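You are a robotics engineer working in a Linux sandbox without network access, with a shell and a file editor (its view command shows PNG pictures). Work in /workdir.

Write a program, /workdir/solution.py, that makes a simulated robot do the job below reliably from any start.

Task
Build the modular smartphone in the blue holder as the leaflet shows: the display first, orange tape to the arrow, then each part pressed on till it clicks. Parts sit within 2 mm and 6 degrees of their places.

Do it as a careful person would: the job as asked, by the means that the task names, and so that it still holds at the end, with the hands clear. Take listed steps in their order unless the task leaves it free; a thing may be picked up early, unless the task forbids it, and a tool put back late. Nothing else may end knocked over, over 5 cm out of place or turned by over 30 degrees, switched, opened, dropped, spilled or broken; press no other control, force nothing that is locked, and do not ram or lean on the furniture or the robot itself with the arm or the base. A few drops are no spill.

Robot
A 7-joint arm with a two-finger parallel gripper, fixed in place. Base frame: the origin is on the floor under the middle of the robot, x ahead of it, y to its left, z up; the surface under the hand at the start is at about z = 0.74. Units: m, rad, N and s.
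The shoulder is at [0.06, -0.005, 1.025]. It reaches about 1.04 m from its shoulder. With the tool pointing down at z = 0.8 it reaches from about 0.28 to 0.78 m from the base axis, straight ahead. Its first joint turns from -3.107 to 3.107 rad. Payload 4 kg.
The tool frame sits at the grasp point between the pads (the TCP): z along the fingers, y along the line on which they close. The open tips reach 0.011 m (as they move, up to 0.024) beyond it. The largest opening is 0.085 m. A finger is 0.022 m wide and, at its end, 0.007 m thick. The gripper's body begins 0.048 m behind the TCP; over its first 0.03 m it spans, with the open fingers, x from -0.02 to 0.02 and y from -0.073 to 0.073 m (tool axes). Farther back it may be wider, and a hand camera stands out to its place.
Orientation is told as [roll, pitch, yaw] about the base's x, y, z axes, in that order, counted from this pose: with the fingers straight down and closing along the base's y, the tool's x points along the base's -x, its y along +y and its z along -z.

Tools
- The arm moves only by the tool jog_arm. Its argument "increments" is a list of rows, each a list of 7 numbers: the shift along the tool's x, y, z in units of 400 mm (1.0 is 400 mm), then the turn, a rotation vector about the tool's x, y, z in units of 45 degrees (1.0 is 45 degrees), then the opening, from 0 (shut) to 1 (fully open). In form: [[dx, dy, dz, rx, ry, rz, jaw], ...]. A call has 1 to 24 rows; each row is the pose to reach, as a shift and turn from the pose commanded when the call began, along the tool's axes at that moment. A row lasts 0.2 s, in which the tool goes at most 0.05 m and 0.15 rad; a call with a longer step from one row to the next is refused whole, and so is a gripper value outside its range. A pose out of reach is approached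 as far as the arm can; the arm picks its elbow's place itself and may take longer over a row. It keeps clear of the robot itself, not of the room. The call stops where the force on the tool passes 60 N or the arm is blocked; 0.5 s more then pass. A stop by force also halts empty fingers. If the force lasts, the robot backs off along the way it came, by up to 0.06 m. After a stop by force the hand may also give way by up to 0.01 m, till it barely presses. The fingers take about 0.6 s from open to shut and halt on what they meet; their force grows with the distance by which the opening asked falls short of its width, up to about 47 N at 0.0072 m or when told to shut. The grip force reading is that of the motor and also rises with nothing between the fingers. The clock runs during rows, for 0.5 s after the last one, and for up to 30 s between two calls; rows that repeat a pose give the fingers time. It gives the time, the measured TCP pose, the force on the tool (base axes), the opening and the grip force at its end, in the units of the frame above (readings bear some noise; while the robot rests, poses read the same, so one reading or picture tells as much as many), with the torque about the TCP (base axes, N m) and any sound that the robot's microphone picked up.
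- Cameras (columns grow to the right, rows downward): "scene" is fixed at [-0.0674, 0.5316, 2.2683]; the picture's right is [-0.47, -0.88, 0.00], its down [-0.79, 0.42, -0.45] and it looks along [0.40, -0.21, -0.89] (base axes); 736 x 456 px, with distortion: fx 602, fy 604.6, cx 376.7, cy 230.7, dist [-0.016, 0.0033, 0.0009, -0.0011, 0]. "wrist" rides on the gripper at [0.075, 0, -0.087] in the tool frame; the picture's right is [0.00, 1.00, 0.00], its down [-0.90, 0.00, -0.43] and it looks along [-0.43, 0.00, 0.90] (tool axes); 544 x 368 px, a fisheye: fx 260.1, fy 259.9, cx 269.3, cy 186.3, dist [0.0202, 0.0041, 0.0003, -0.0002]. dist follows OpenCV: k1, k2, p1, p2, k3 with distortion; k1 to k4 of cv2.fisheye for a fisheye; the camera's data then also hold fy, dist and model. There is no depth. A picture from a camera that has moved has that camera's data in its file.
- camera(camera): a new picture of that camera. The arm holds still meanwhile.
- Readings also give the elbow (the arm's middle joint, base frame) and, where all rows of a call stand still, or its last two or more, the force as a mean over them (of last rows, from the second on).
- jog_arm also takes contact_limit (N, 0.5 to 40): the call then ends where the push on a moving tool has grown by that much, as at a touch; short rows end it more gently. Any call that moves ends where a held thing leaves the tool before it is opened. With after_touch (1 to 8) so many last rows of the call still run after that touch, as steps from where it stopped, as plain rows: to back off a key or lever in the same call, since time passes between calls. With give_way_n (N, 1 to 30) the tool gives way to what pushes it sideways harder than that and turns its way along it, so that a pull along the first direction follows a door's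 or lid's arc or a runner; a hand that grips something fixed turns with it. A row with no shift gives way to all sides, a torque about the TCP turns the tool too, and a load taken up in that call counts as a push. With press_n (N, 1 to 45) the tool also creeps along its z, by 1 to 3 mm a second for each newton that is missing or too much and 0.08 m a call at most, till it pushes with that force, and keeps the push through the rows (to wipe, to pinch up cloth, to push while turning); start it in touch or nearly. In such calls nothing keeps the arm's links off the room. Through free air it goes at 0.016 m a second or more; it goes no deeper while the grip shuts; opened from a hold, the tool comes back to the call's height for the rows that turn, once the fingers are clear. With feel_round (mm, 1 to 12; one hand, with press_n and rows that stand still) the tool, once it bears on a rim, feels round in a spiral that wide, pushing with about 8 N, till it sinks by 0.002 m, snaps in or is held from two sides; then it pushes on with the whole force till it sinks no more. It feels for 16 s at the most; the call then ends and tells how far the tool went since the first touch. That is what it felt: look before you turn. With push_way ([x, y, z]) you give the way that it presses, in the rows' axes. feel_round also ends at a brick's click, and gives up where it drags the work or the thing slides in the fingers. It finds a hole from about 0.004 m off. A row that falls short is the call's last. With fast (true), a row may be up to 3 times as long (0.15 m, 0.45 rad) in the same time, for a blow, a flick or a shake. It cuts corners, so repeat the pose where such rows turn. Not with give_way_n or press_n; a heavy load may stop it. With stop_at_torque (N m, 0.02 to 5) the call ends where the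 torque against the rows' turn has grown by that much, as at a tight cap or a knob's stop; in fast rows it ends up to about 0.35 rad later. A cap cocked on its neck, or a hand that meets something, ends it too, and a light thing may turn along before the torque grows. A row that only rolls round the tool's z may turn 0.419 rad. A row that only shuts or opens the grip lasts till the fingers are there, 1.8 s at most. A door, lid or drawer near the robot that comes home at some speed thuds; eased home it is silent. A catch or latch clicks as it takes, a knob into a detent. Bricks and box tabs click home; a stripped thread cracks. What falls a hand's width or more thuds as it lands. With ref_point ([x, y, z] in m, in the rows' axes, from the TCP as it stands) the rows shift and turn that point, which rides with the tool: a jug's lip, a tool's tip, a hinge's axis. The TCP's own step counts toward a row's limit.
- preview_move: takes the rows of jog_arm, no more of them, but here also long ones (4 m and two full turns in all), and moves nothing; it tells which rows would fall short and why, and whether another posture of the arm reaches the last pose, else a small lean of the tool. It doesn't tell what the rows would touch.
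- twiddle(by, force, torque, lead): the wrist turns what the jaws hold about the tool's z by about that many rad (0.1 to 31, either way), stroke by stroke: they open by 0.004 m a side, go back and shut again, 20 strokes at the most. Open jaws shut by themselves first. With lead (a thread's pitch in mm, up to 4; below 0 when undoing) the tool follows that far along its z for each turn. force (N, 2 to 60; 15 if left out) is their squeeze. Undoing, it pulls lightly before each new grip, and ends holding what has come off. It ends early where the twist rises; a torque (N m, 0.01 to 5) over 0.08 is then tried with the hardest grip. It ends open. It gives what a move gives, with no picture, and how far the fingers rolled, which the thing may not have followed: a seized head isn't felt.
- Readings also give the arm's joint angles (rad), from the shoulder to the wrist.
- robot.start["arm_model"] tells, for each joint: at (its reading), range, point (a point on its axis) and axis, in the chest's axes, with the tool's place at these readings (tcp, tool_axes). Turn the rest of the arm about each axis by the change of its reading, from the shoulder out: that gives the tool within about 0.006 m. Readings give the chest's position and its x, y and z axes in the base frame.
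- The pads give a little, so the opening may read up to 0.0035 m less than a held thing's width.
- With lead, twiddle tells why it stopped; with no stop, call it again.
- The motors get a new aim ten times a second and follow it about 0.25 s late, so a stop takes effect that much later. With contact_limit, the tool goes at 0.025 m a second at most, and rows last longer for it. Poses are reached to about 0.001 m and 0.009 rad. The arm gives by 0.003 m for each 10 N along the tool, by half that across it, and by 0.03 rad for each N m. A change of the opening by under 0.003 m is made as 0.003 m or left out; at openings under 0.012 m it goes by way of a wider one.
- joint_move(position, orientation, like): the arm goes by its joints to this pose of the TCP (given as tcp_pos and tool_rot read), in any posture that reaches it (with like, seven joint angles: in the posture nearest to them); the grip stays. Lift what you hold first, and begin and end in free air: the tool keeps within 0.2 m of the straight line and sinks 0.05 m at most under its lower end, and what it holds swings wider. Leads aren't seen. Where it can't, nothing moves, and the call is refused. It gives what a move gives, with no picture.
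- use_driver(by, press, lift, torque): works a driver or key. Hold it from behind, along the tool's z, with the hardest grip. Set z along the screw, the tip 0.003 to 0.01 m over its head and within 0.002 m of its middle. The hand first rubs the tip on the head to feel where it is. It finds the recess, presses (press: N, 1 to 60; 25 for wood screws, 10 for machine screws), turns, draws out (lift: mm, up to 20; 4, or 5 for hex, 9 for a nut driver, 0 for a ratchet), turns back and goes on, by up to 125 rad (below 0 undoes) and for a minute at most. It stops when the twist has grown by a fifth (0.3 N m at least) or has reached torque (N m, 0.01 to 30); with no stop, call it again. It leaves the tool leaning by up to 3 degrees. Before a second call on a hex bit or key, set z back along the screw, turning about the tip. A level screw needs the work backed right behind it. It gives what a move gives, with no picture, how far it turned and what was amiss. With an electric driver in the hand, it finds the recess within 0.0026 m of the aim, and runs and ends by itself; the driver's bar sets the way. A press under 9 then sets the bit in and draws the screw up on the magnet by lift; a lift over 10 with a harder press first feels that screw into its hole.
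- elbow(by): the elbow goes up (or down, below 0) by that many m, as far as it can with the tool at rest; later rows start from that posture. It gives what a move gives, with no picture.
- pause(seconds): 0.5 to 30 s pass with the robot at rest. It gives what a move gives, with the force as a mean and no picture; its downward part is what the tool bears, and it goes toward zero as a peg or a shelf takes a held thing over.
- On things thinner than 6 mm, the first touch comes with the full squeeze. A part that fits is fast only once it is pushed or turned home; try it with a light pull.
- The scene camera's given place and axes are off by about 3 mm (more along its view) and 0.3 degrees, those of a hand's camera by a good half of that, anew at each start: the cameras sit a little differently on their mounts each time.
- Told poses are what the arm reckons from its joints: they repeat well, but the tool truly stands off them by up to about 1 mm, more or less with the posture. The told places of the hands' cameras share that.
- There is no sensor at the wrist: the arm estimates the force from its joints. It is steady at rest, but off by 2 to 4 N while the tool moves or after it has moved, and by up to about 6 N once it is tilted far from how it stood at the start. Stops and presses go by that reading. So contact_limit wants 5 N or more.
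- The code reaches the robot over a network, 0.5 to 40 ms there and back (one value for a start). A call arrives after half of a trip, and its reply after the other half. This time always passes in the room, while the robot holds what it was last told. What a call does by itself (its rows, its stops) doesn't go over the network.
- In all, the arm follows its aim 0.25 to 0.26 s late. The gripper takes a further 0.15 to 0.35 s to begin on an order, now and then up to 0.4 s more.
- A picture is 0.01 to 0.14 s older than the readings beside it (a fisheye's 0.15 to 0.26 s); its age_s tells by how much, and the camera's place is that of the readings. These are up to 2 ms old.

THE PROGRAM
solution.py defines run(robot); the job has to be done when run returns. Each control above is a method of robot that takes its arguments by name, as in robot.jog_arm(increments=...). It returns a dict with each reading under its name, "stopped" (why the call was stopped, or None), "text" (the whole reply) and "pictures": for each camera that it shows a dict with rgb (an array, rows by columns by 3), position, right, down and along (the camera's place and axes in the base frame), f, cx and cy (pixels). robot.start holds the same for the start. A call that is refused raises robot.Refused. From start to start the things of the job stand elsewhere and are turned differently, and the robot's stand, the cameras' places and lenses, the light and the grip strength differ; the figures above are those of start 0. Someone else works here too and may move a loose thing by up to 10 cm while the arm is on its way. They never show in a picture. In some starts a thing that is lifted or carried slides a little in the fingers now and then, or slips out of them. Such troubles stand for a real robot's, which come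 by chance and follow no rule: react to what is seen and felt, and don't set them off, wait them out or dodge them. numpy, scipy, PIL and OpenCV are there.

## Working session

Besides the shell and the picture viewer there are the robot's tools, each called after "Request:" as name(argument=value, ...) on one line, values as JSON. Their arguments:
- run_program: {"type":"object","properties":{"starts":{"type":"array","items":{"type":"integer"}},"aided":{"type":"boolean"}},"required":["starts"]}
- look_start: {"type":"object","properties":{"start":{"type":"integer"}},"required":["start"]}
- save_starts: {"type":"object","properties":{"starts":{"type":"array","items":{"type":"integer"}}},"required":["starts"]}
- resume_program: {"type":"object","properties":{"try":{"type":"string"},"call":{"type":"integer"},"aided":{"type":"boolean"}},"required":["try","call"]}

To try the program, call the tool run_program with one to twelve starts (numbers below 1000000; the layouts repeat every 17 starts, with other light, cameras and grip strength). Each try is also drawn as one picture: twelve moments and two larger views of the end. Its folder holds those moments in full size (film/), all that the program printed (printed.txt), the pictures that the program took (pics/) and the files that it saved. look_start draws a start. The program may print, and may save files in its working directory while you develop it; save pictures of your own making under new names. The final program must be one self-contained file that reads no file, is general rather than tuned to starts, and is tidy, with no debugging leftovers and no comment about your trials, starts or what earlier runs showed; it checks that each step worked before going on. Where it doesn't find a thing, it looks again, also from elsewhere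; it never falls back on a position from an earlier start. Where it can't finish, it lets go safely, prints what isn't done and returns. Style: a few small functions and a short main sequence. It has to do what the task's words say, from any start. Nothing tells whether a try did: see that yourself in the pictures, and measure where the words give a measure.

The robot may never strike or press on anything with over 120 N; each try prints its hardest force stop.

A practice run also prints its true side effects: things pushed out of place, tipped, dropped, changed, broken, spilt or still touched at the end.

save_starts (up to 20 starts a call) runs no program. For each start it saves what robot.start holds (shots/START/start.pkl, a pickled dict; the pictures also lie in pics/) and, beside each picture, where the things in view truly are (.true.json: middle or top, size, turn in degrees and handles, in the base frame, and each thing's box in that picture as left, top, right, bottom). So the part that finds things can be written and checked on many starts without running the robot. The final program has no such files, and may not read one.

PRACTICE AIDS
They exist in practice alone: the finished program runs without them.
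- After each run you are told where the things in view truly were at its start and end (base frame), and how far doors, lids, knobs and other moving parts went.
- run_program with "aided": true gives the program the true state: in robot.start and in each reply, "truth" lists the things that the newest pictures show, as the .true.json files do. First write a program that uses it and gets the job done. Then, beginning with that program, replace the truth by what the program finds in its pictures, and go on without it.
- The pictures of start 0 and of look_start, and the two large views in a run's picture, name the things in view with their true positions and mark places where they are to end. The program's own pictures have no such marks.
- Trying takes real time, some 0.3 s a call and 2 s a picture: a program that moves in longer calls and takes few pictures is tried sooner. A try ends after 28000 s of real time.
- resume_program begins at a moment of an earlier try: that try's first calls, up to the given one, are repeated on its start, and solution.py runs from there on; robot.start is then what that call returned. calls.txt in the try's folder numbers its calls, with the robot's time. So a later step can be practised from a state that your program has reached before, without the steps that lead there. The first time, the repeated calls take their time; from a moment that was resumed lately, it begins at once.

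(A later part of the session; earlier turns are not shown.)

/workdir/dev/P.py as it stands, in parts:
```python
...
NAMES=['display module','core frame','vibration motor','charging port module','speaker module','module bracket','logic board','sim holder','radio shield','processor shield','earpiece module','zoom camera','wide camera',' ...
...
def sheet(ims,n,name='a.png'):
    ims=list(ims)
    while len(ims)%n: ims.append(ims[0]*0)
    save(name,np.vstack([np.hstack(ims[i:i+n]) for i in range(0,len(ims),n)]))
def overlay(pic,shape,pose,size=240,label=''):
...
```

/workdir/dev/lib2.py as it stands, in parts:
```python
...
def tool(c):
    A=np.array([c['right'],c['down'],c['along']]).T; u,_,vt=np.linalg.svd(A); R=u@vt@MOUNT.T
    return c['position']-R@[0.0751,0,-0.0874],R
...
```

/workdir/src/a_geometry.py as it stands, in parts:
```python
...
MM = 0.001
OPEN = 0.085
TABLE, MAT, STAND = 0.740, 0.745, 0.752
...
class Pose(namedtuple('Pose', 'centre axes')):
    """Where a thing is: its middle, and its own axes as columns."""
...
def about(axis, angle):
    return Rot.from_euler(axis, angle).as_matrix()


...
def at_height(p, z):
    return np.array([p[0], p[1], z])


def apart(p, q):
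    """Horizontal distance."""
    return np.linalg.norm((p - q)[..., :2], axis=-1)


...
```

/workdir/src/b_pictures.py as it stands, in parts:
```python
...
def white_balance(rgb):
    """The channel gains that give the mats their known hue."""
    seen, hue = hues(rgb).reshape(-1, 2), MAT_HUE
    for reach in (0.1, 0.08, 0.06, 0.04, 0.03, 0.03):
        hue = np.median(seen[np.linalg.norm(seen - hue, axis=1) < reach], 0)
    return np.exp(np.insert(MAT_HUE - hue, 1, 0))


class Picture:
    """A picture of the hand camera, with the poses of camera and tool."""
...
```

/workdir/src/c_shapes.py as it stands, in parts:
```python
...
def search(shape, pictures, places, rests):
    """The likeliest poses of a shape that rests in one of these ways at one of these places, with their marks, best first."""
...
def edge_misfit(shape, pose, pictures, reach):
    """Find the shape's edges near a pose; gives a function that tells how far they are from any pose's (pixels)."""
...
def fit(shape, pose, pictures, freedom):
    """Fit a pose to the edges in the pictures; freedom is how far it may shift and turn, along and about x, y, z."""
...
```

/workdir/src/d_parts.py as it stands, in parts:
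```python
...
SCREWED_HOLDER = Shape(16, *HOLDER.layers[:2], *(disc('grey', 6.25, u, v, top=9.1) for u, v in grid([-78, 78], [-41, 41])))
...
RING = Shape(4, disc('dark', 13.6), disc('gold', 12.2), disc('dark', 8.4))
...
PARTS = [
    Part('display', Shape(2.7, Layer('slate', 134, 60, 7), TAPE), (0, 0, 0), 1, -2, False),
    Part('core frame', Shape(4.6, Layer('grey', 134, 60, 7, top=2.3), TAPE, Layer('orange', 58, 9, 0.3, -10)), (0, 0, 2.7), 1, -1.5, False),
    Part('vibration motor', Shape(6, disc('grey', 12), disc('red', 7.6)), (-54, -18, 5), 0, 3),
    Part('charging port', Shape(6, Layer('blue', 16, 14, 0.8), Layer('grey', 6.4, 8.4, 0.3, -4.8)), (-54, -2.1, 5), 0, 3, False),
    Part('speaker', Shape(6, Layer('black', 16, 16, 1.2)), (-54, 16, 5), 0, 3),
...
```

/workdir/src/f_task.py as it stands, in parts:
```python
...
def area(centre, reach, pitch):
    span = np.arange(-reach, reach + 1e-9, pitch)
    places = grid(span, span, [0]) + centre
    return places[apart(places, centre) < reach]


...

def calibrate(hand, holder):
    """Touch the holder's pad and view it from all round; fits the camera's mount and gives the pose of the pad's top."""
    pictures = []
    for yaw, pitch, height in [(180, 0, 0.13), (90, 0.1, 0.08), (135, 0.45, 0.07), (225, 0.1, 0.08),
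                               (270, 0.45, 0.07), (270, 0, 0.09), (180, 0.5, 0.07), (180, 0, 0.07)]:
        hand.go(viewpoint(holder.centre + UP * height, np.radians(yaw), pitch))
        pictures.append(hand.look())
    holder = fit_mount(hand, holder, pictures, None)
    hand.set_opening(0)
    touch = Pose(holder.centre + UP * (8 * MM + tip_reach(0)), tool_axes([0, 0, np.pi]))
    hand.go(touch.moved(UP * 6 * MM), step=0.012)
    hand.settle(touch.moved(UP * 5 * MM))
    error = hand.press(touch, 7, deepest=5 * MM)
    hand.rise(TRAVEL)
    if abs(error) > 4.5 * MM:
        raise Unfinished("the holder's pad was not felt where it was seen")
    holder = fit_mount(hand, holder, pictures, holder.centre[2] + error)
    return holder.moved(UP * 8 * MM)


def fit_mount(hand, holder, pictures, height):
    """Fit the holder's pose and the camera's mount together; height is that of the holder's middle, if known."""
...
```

```bash
cd /workdir && cat runs/017_start18/trace.txt
```

```text
  find_holder [587.6 144.6 745.2] y-89.8 t0
   fit_mount [584.5 145.4 747.5] y-89.3 t0 mount [-1.   1.8 -2.1] [-0.17, 0.25, -0.48] grade 0.42
   press F7 -> -0.1 | [-0.2 -0.3 3. ]0 [0. 0.9 0.9]0 [0.2 0.3 -0.1]3 [0.2 0.3 -0.1]7 [-0.1 0.2 -0.1]2
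   fit_mount [584.5 145.4 747.4] y-89.3 t0 mount [-1.   1.8 -2. ] [-0.16, 0.25, -0.49] grade 0.42
  survey 
== display #53 t=68
   inspect guess [465.7 383.3 751.2] y-88.2 t0 -> 0.55 0.21 0.05 [467.  382.4 753.1] y-88.4 t0 err [-1.   0.4  0.1] y0.6 (tilt 0)
   take True ang [  0.    0.  271.6] e [-0.3 -0.4  0.2] w 60.1 F 21
   carry True w 60.1 F 21
   press F5 -> 0.2 | [-0.9 -0.7 6.6]0 [-0.5 -0.4 5. ]0 [-0.2 0.1 3.5]0 [0.4 0.2 2.2]0 [0.3 0.2 0.9]0 [0.5 0.2 0.1]3 [0.4 0.2 0.2]5 [0.3 0.2 0.1]2
   inspect guess [584.5 145.4 756.8] y-89.3 t0 -> 0.08 0.08 0.06 [569.  141.2 753.8] y-76.8 t0 err [-16.   -3.8  -3.2] y13.2 (tilt 0)
== core frame #100 t=115
   inspect guess [563.7 384.8 754.7] y-88.2 t0 -> 0.73 0.40 0.16 [561.8 383.5 753.5] y-88.4 t0 err [-1.2  0.5 -0.5] y0.6 (tilt 0)
   take True ang [  0.    0.  271.6] e [-0.4 -0.3  0.5] w 60.1 F 22
   carry True w 60.1 F 22
   press F5 -> 0.9 | [0.2 0.1 6.3]0 [0.1 -1.  4.9]0 [0.4 0.2 3.6]2 [-0.3 -0.1 1.8]2 [-0.2 0.3 1.1]3 [-0.2 0.3 0.9]6 [-0.2 0.3 1. ]3
   inspect guess [584.5 145.4 760.4] y-89.3 t0 -> 0.23 0.13 0.12 [584.1 169.8 762. ] y-89.1 t0 err [-0.9 24.8 -0. ] y0.9 (tilt 0)
     #146 install/press_home/press t=165  snap [585.  145.  784.6] [-0.7, 2.7, 22.3]
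    press F52 -> -0.1 | [0.2 0.8 2.8]1 [0.2 0. 1.3]3 [0.2 0. 1.1]6 [0.2 -0.1 1. ]10 [0.1 -0.2 0.9]12 [0.3 -0.2 0.8]18 [0.4 -0.2 0.7]21 [-0. -0.4 -0.1]22 [-0. -0.4 0.3]2
== vibration motor #148 t=167
   inspect guess [472.9 -97.8 753.7] y8.0 t0 -> 0.31 [472.2 -95.2 754.9] y22.9 t0 err [ 0.2  2.8 -0.1] y-75.1 (tilt 0)
   inspect guess [476.1 -79.6 769.5] y3.4 t0 -> 0.44 [472.6 -97.1 753.6] y4.6 t0 err [ 0.6  0.9 -1.4] y86.6 (tilt 0)
   inspect guess [630.1 -47.4 754.5] y-11.5 t0 -> 0.17 0.14 0.13 [628.4 -44.5 750.8] y-30.9 t0 err [156.4  53.5  -4.2] y51.1 (tilt 0)
   inspect guess [767.3 214.2 742.4] y5.7 t0 -> 0.14 0.09 0.07 [761.7 190.5 743. ] y-6.9 t0 err [289.7 288.5 -12. ] y75.1 (tilt 0)
     #173 install/survey t=189 stopped in row 1: the arm was blocked (hand on something outside); the commanded pose is now the measured one  [773.  220.6 839.9] [-21.3, -0.2, 18.1]
   survey 
   inspect guess [470.9 -95.3 751.1] y1.2 t0 -> 0.54 [472.  -96.2 755.6] y3.5 t0 err [0.  1.8 0.6] y85.5 (tilt 0)
   take True ang [  0.    0.  273.5] e [-0.2 -0.5  0.2] w 11.9 F 45
   carry True w 11.9 F 45
   press F5 -> 2.1 | [0. 0. 6.2]1 [0.3 -0.2 5. ]1 [0.4 0.2 4. ]0 [0.3 0. 2.2]2 [0.4 0.3 2.2]3 [0.4 0.3 2.2]5 [0.3 0.1 2.1]8 [0.3 0. 2.4]1
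     #230 install/press t=255  snap [566.9 199.2 789.6] [3.4, 1.2, 19.0]
   press F45 -> 1.5 | [0.4 0. 2.2]3 [0.5 0.2 2.1]9 [0.3 0.2 2.1]11 [0.3 0.1 2. ]13 [0.3 0.1 2. ]18 [1. 0. 1.5]19 [0.9 -0.1 1.8]0
== charging port #233 t=260
   inspect guess [463.1 -44.8 753.3] y-80.8 t0 -> 0.67 0.45 0.31 [464.1 -45.9 754.4] y-80.9 t0 err [-0.9  0.1 -0.6] y1.1 (tilt 0)
   take True ang [  0.    0.  189.1] e [ 0.1 -0.6  0.4] w 15.8 F 47
   carry True w 15.8 F 47
   press F5 -> 1.3 | [0.1 -0.2 6.5]1 [0.2 0. 4.1]1 [0.1 -0.1 2.9]1 [0. -0.2 2. ]1 [0.2 0. 1.4]3 [0.2 0. 1.3]6 [0.1 -0.1 1.3]7 [0.1 -0.1 1.4]3
     #269 install/press t=299  snap [582.  199.2 788.1] [0.4, 1.8, 9.7]
   press F45 -> -0.2 | [0.2 0. 1.3]6 [0.1 -0.1 1.1]11 [-0.3 -0.2 -0.2]9 [-0.3 -0.2 -0.2]3
== speaker #272 t=303
   inspect guess [457.2   6.3 753.6] y-170.4 t0 -> 0.84 0.83 0.83 [457.4   6.5 755.5] y-170.0 t0 err [-0.6  1.5  0.5] y-88.0 (tilt 0)
   take True ang [  0.   0. 280.] e [-0.2  0.1 -0.4] w 15.8 F 54
   carry True w 15.8 F 47
   press F5 -> 2.4 | [0.1 -0.  6.8]2 [-0.3 -0.1 4.8]3 [0.3 -0.  3.8]2 [0.5 0.1 2.6]3 [0.4 0.2 2.5]5 [0.3 0.1 2.5]6 [0.3 0.1 2.4]8 [0.2 -0.1 2.6]1
     #313 install/press t=345  snap [601.5 199.5 788.2] [5.2, 4.0, 24.3]
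   press F45 -> 0.7 | [0.3 -0.  2.5]4 [0.1 -0.  2.5]7 [0.2 -0.  2.4]12 [0.4 -0.  2.4]14 [0.2 -0.1 2.3]17 [0.3 -0.1 2.3]22 [0.2 -0.1 2.2]24 [1. -0.1 0.7]24 [1.1 -0.2 0.7]1
== module bracket #316 t=349
   inspect guess [ 651.8 -123.9  754.1] y-81.0 t0 -> 0.56 0.56 0.54 [ 653.8 -123.4  753.9] y-81.0 t0 err [ 0.8  1.6 -0.1] y1.0 (tilt 0)
   take True ang [  0.   0. 189.] e [ 0.1 -0.1  0. ] w 18.2 F 47
   carry True w 18.2 F 46
   press F5 -> 3.7 | [-0.3 0.2 5.7]2 [-0.1 0.4 4.8]2 [-0.  0.5 3.9]3 [0.3 0.5 3.8]5 [0.3 0.5 3.7]6 [0.3 0.1 4. ]1
     #347 install/press t=386  snap [585.9 199.4 788.3] [4.4, 2.7, 4.4]
   press F45 -> -0.0 | [1. 0.4 3.7]5 [0.9 0.4 3.5]8 [1.5 0. -0. ]4 [1.5 0.1 -0. ]1
== logic board #350 t=391
   inspect guess [467.3 268.6 752. ] y-88.5 t0 -> 0.64 0.36 0.13 [468.7 268.7 754.4] y-88.6 t0 err [-1.3  0.7  1.4] y0.4 (tilt 0)
   take False ang [  0.    0.  271.4] e [0.2 0.6 3.1] w 47.5 F 6
   inspect guess [467.3 268.6 752. ] y-88.5 t0 -> 0.59 0.34 0.14 [468.9 268.6 753.3] y-87.9 t0 err [-1.1  0.6  0.3] y1.1 (tilt 0)
   take True ang [  0.    0.  272.1] e [-0.4  0.2  0.1] w 52.1 F 22
   carry True w 52.1 F 21
   press F5 -> 2.1 | [-0.1 0.2 6.5]0 [-0.2 0.3 5.3]0 [-0.2 -0.  3.9]0 [-0.1 0.1 2.4]0 [-0.1 0.1 2.3]1 [0. 0.2 2.1]5 [-0.1 0.2 2.3]0
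   inspect guess [585.1 102.7 761.9] y-89.3 t0 -> 0.38 0.21 0.15 [584.9 104.  764.8] y-88.6 t0 err [-0.1  2.   0.8] y0.4 (tilt 0)
     #414 install/press_home/press t=459  snap [585.7 103.8 787.4] [0.0, 6.1, 31.4]
    press F52 -> 1.1 | [0. 0.6 2.9]0 [0.4 0.6 2.7]3 [0.5 0.6 2.6]6 [0.3 0.6 2.6]10 [0.2 0.5 2.5]13 [0.1 0.6 2.4]17 [0. 0.7 2.1]20 [0.1 0.7 2. ]24 [0. 0.8 2. ]26 [0.1 1.1 1.1]31 [-0.3 -0.  1.5]3
== SIM holder #416 t=461
   inspect guess [519.8 -23.7 769.5] y2.6 t0 -> 0.47 0.39 0.38 [519.1 -35.9 755.8] y98.6 t0 err [-0.9  2.1  1.8] y0.6 (tilt 0)
   take False ang [  0.    0.  188.6] e [-0.1 -0.2  1.2] w 2.3 F 0
   inspect guess [519.8 -23.7 769.5] y2.6 t0 -> 0.55 0.52 0.37 [519.  -36.2 755.1] y101.1 t0 err [-0.   0.8  1.1] y0.1 (tilt 0)
   take True ang [  0.    0.  191.1] e [-0.2 -0.4 -0.5] w 11.9 F 47
   carry True w 11.9 F 47
   press F5 -> 2.0 | [-0.1 0.1 5.3]0 [0.4 -0.1 4. ]0 [0.3 0.1 3. ]0 [0.4 0.1 2.1]0 [0.4 0.1 2. ]4 [0.4 -0.1 2. ]4 [0.5 -0.1 2. ]2
     #469 install/press t=529  snap [568.  115.1 789.4] [-0.2, 4.6, 13.7]
   press F45 -> 0.9 | [0.6 0. 2. ]6 [0.5 -0.1 1.9]8 [0.4 -0.1 1.8]12 [-0.1 -0.2 0.9]13 [-0.1 -0.2 1. ]4
== radio shield #472 t=533
   inspect guess [512.1  14.8 752.5] y-80.5 t0 -> 0.21 0.20 0.17 [516.9  14.8 748.7] y-65.0 t0 err [ 4.9  1.8 -5.3] y17.0 (tilt 0)
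   inspect guess [660.8 260.1 755.3] y-158.5 t0 -> 0.40 0.40 0.40 [661.5 259.  756.7] y3.7 t0 err [149.5 246.    2.7] y85.7 (tilt 0)
   inspect guess [666.3 281.5 755. ] y152.6 t0 -> nothing
   inspect guess [585.7  58.4 754.2] y107.2 t0 -> 0.31 0.30 0.29 [584.8  72.1 744.9] y-50.0 t0 err [72.8 59.1 -9.1] y32.0 (tilt 0)
   survey 
   inspect guess [511.9  15.  753.2] y-78.9 t0 -> 0.17 0.16 0.16 [516.2  15.3 751.5] y83.7 t0 err [ 4.2  2.3 -2.5] y-14.3 (tilt 0)
   inspect guess [666.2 250.1 748.4] y-173.5 t0 -> 0.43 0.42 0.38 [667.4 260.4 753.3] y-140.8 t0 err [155.4 247.4  -0.7] y-58.8 (tilt 0)
   inspect guess [658.7 266.3 767.8] y9.8 t0 -> 0.41 0.40 0.35 [657.  260.2 759.7] y165.7 t0 err [145.  247.2   5.7] y67.7 (tilt 0)
   inspect guess [656.9 285.6 755.6] y-174.3 t0 -> 0.41 0.41 0.36 [663.7 284.8 761.3] y-27.9 t0 err [151.7 271.8   7.3] y54.1 (tilt 0)
   survey 
   inspect guess [512.5  14.9 752.5] y-78.5 t0 -> nothing
   inspect guess [658.8 266.9 767.5] y-7.4 t0 -> 0.43 0.41 0.38 [658.3 256.3 754. ] y153.9 t0 err [146.3 243.3   0. ] y55.9 (tilt 0)
   inspect guess [659.4 285.4 755.6] y9.0 t0 -> 0.41 0.38 0.36 [658.9 283.6 755.4] y-10.0 t0 err [146.9 270.6   1.4] y72.0 (tilt 0)
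   inspect guess [481.1 582.9 754.3] y-157.8 t0 -> 0.34 0.24 0.21 [477.4 597.4 737.5] y-7.8 t0 err [-34.6 584.4 -16.5] y74.2 (tilt 0)
   survey 
```

```bash
cd /workdir && cat >> dev/P.py <<'E'
def load(run):
    run=glob.glob('/workdir/runs/'+run+'*')[0] if '/' not in run else run
    L=pickle.load(open(run+'/log.pkl','rb'))
    g=[e['gains'] for e in L if e.get('gains') is not None][-1]
    for e in L:
        if 'cam' in e: e['gains']=g
    return L
def pic(e,mount=None):
    c=dict(e['cam'],rgb=cv2.imdecode(e['cam']['rgb'],1))
    return Picture(c,e['mount'] if mount is None else mount,e['gains'],e['width'])
def cams(L,fn=None,part=None):
    return [e for e in L if 'cam' in e and (fn is None or (e['stack'] and e['stack'][-1]==fn)) and (part is None or e['part']==part)]
class FakeHand: pass
E
cat > dev/t12.py <<'E'
from P import *
L=load('017_start18')
P=[pic(e) for e in cams(L,'calibrate')]
h=FakeHand(); h.mount=np.zeros(6)
H=Pose(np.array([587.6,144.6,745.2])*MM,about('z',np.radians(-89.8)))
H=fit_mount(h,H,P,None); print(H.centre*1e3,np.degrees(H.yaw),h.mount[:3]*1e3,np.degrees(h.mount[3:]))
ims=[]
for p in P:
    r=edge_misfit(SCREWED_HOLDER,H,[p],1.5)(H); q=fit(SCREWED_HOLDER,H,[p],np.array([2*MM]*3+[0,0,.1])); r2=edge_misfit(SCREWED_HOLDER,q,[p],1.5)(q)
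    print(len(r),np.median(abs(r)).round(2),(q.centre-H.centre)*1e3,np.degrees(q.yaw).round(2),np.median(abs(r2)).round(2),p.data['age_s'])
    ims.append(overlay(p,SCREWED_HOLDER,H,640))
sheet(ims[:6],3)
E
python3 dev/t12.py
```

```text
[584.5  145.41 747.56] -89.26524360318716 [-1.01  1.84 -2.13] [-0.17  0.26 -0.48]
181 0.32 [-0.45  0.26 -0.62] -89.33 0.24 0.233
137 0.23 [-0.03 -0.28 -0.08] -89.19 0.17 0.222
107 0.19 [0.09 0.01 0.08] -89.29 0.2 0.232
147 0.17 [ 0.02  0.05 -0.12] -89.27 0.15 0.22
113 0.24 [-0.03  0.28 -0.13] -89.27 0.15 0.229
177 0.21 [ 0.08 -0.17  0.09] -89.26 0.19 0.217
91 0.51 [-0.44 -0.11  0.45] -89.19 0.12 0.215
134 0.23 [-0.15  0.03 -0.21] -89.34 0.21 0.239
```

View /workdir/view/a.png

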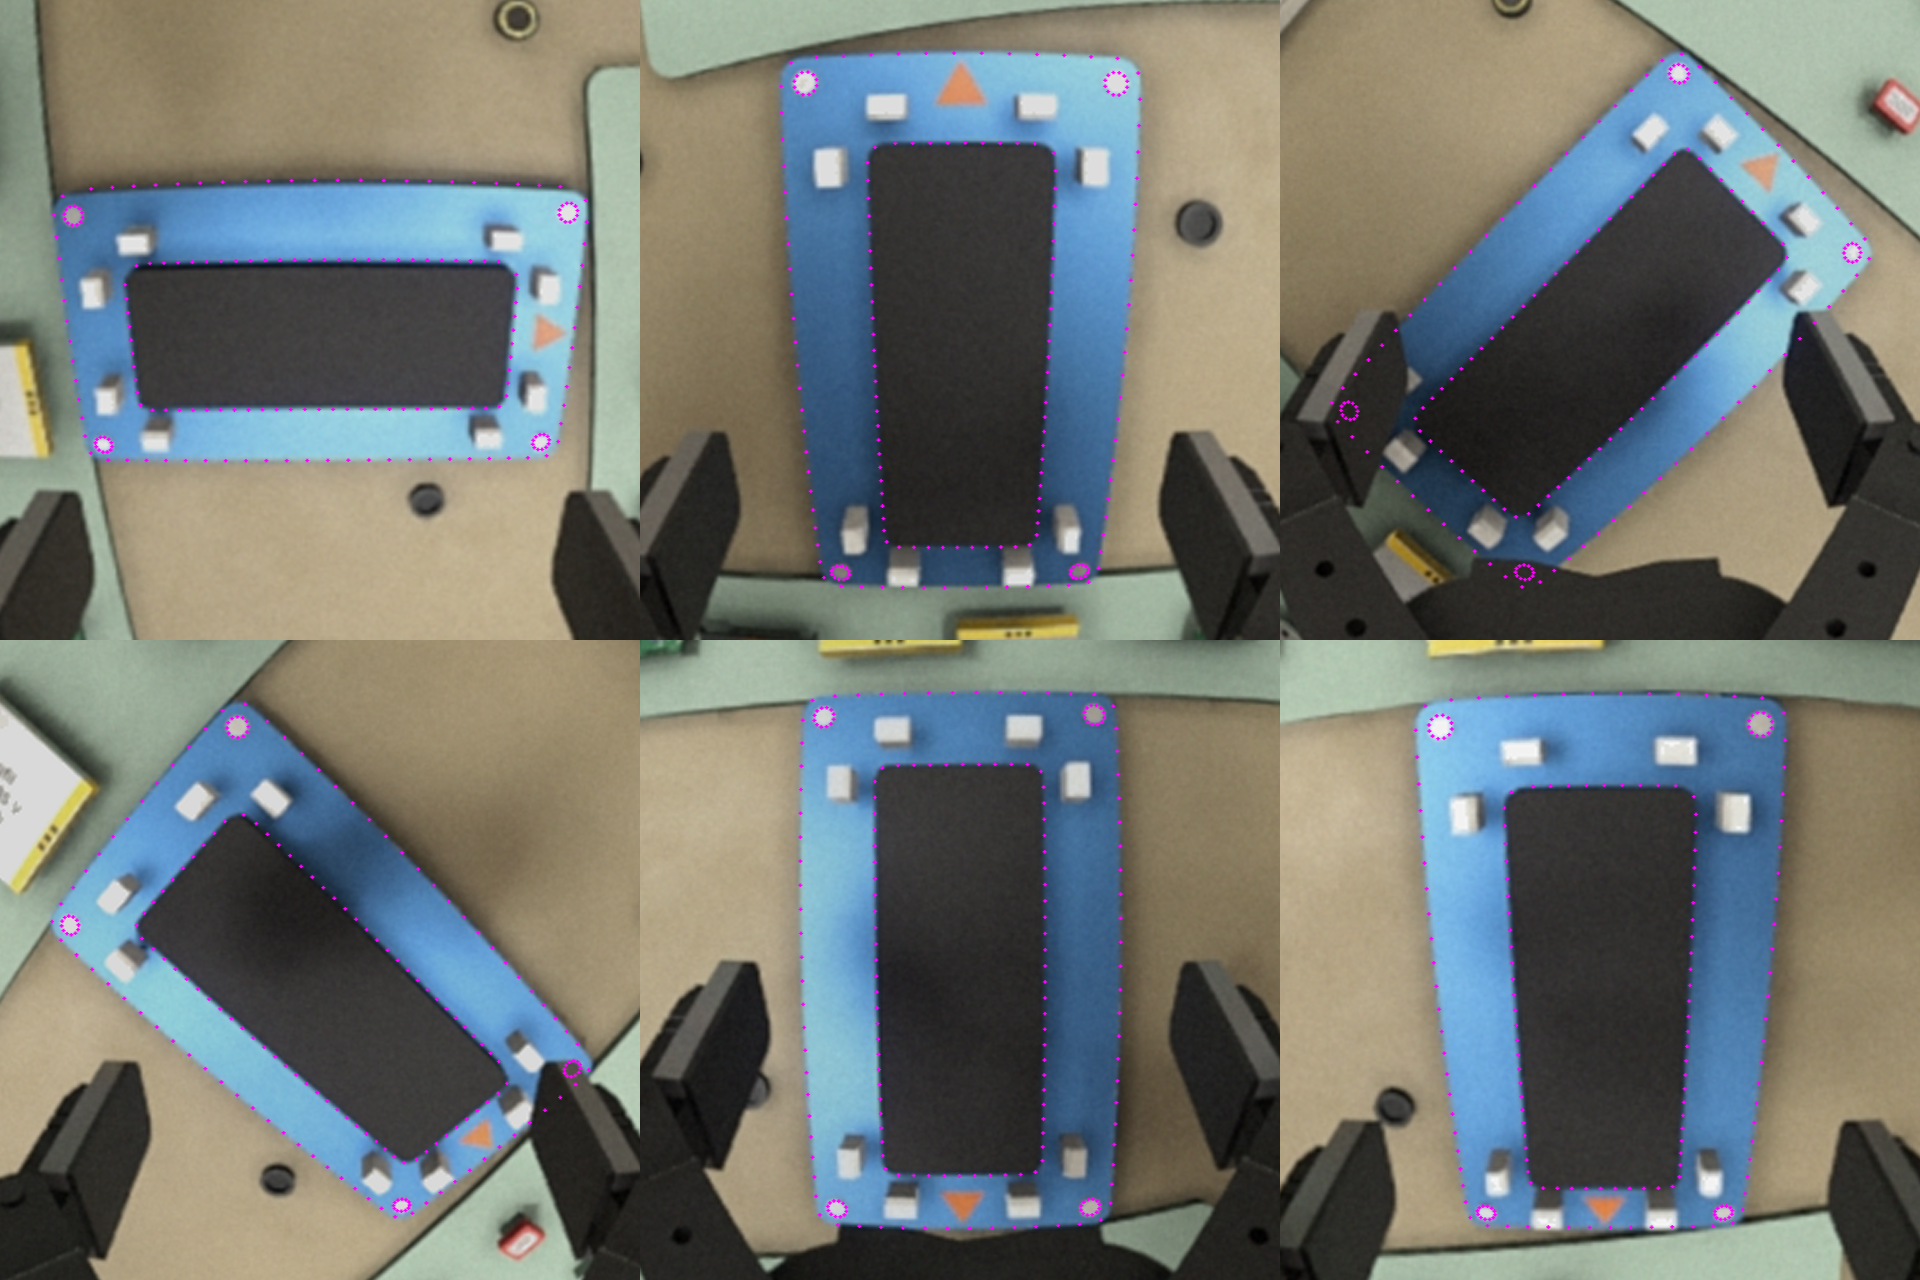

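```bash
cd /workdir && cat > dev/t13.py <<'E'
from P import *
for n in range(17,26):
    S=pickle.load(open(f'runs/016_start{n}/shots.pkl','rb'))
    print(n,{(tuple(t['centre']),t['tilt'],t['yaw']) for s in S for t in s[2] if t['name']=='lens ring'})
L=load('017_start18')
print({(t['name'],tuple(t['centre']),t['tilt'],t['yaw'],tuple(t['size'])) for e in cams(L) for t in e['truth'] if t['name'] not in NAMES[:17]})
ims=[]
for part,name in zip(PARTS,NAMES):
    C=cams(L,'inspect',part.name)[:2]
    for e in C:
        t=[t for t in e['truth'] if t['name']==name][0]
        ims.append(overlay(pic(e),part.shape,Pose(np.array(t['centre']),about('z',np.radians(t['yaw']))),300,name))
sheet(ims,6)
for e in L:
    if e['part']=='logic board' and 'take' in e['stack']: print(e['n'],e['tcp_pos'],e['wrist_force'],e['gripper_width'],e['grasp_force'],len(e['kw']['increments']))
E
python3 dev/t13.py
```

```text
17 set()
18 set()
19 set()
20 set()
21 set()
22 set()
23 set()
24 set()
25 set()
set()
355 [0.4698, 0.2693, 0.7912] [2.1, 3.6, 2.1] 0.0604 0.1 4
356 [0.4692, 0.2684, 0.7844] [3.4, 2.0, 2.9] 0.0604 0.0 1
357 [0.4694, 0.2693, 0.7831] [2.1, 0.9, 1.0] 0.0604 0.0 1
358 [0.4691, 0.2676, 0.7831] [1.4, 1.1, 0.1] 0.0604 0.0 1
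359 [0.4696, 0.2689, 0.7823] [0.1, 1.6, -0.1] 0.0604 0.1 1
360 [0.4686, 0.269, 0.7735] [2.0, 0.9, 2.7] 0.0604 0.2 11
361 [0.4699, 0.2688, 0.7725] [1.8, 0.8, 2.1] 0.0604 0.0 1
362 [0.4685, 0.2691, 0.7724] [1.7, 0.8, 2.3] 0.0604 0.0 1
363 [0.4694, 0.2679, 0.7737] [1.5, 1.0, 0.4] 0.0604 0.0 1
364 [0.4694, 0.2689, 0.7725] [0.5, 1.6, 0.7] 0.0604 0.1 1
365 [0.4694, 0.2693, 0.7757] [1.8, 0.5, 7.4] 0.0475 6.2 3
373 [0.4691, 0.2684, 0.7896] [0.1, 2.8, 2.1] 0.0604 0.1 4
374 [0.4694, 0.2684, 0.7827] [-0.1, 2.2, 1.5] 0.0604 0.1 1
375 [0.4696, 0.2683, 0.7817] [0.1, 1.4, 2.7] 0.0604 0.0 1
376 [0.4693, 0.2688, 0.7724] [2.4, 2.3, 2.1] 0.0604 0.1 12
377 [0.4694, 0.2688, 0.7725] [2.4, 2.4, 2.1] 0.0604 0.0 1
378 [0.4691, 0.2689, 0.7716] [2.2, 2.9, 2.5] 0.0604 0.1 1
379 [0.469, 0.2688, 0.7716] [1.9, 1.4, 1.2] 0.0521 21.7 3
```

View /workdir/view/a.png

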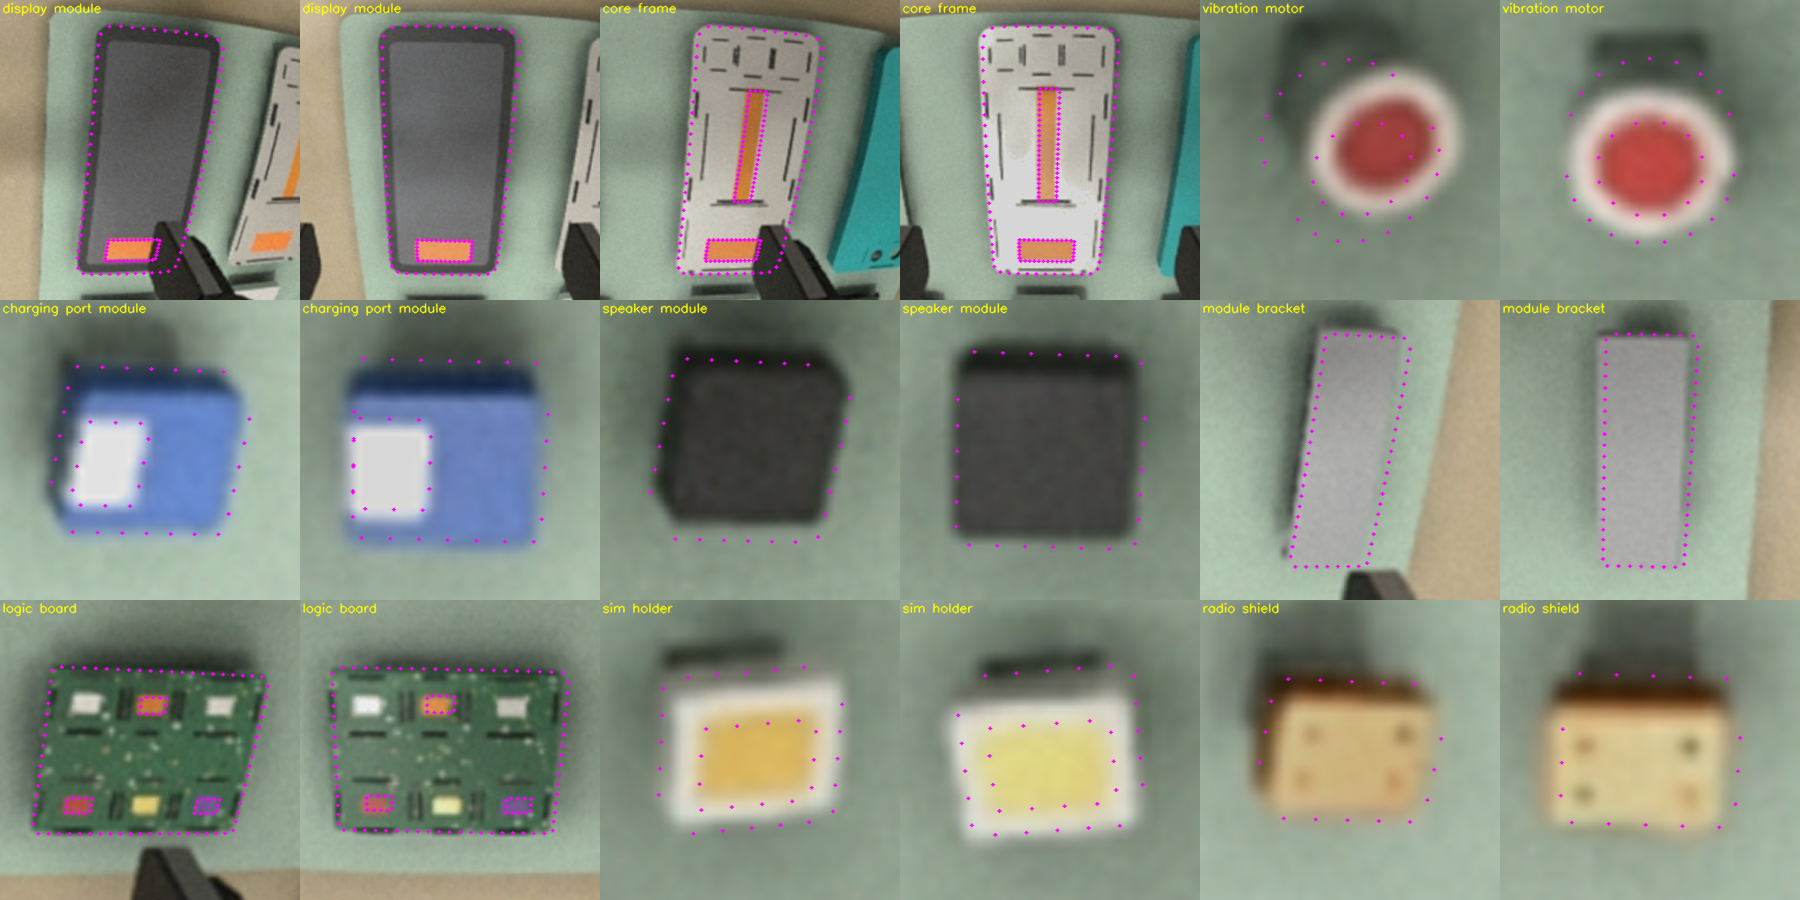

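```bash
cd /workdir && cat > dev/t14.py <<'E'
from P import *
ims=[]
for n in range(17,26):
    S=pickle.load(open(f'runs/016_start{n}/shots.pkl','rb'))
    g=white_balance(S[0][1]['rgb']); T={t['name']:t for s in S for t in s[2]}
    F=[]
    for s in S[1:]:
        p=Picture(s[1],np.zeros(6),g,OPEN)
        G=area(at_height(p.eye,MAT),0.3,RING.pitch); G=G[(G[:,0]<T['charging coil']['centre'][0]+0.11)&(G[:,0]>T['display module']['centre'][0]-0.09)]
        F+=[(sc,q,p) for sc,q in search(RING,[p],G,[np.eye(3),about('x',np.pi),about('x',np.pi/2)])]
    F.sort(key=lambda f:-f[0]); K=[]
    for f in F:
        if all(apart(f[1].centre,k[1].centre)>0.015 for k in K): K.append(f)
    ims+=[overlay(p,RING,q,170,'%d %.2f t%d %d,%d'%(n,sc,np.degrees(q.tilt),*(q.centre[:2]*1e3))) for sc,q,p in K[:8]]
sheet(ims,8)
L=load('017_start18'); last=None; D=[]
for e in L:
    if 'tcp_pos' in e: last=e
    if 'cam' in e: D.append((pic(e).tool.centre-last['tcp_pos'])*1e3)
D=np.array(D); print(D.mean(0),D.std(0),abs(D-D.mean(0)).max(0))
E
python3 dev/t14.py
```

```text
[-0.53 -0.   -0.  ] [0.18 0.16 0.15] [1.09 0.5  0.47]
```

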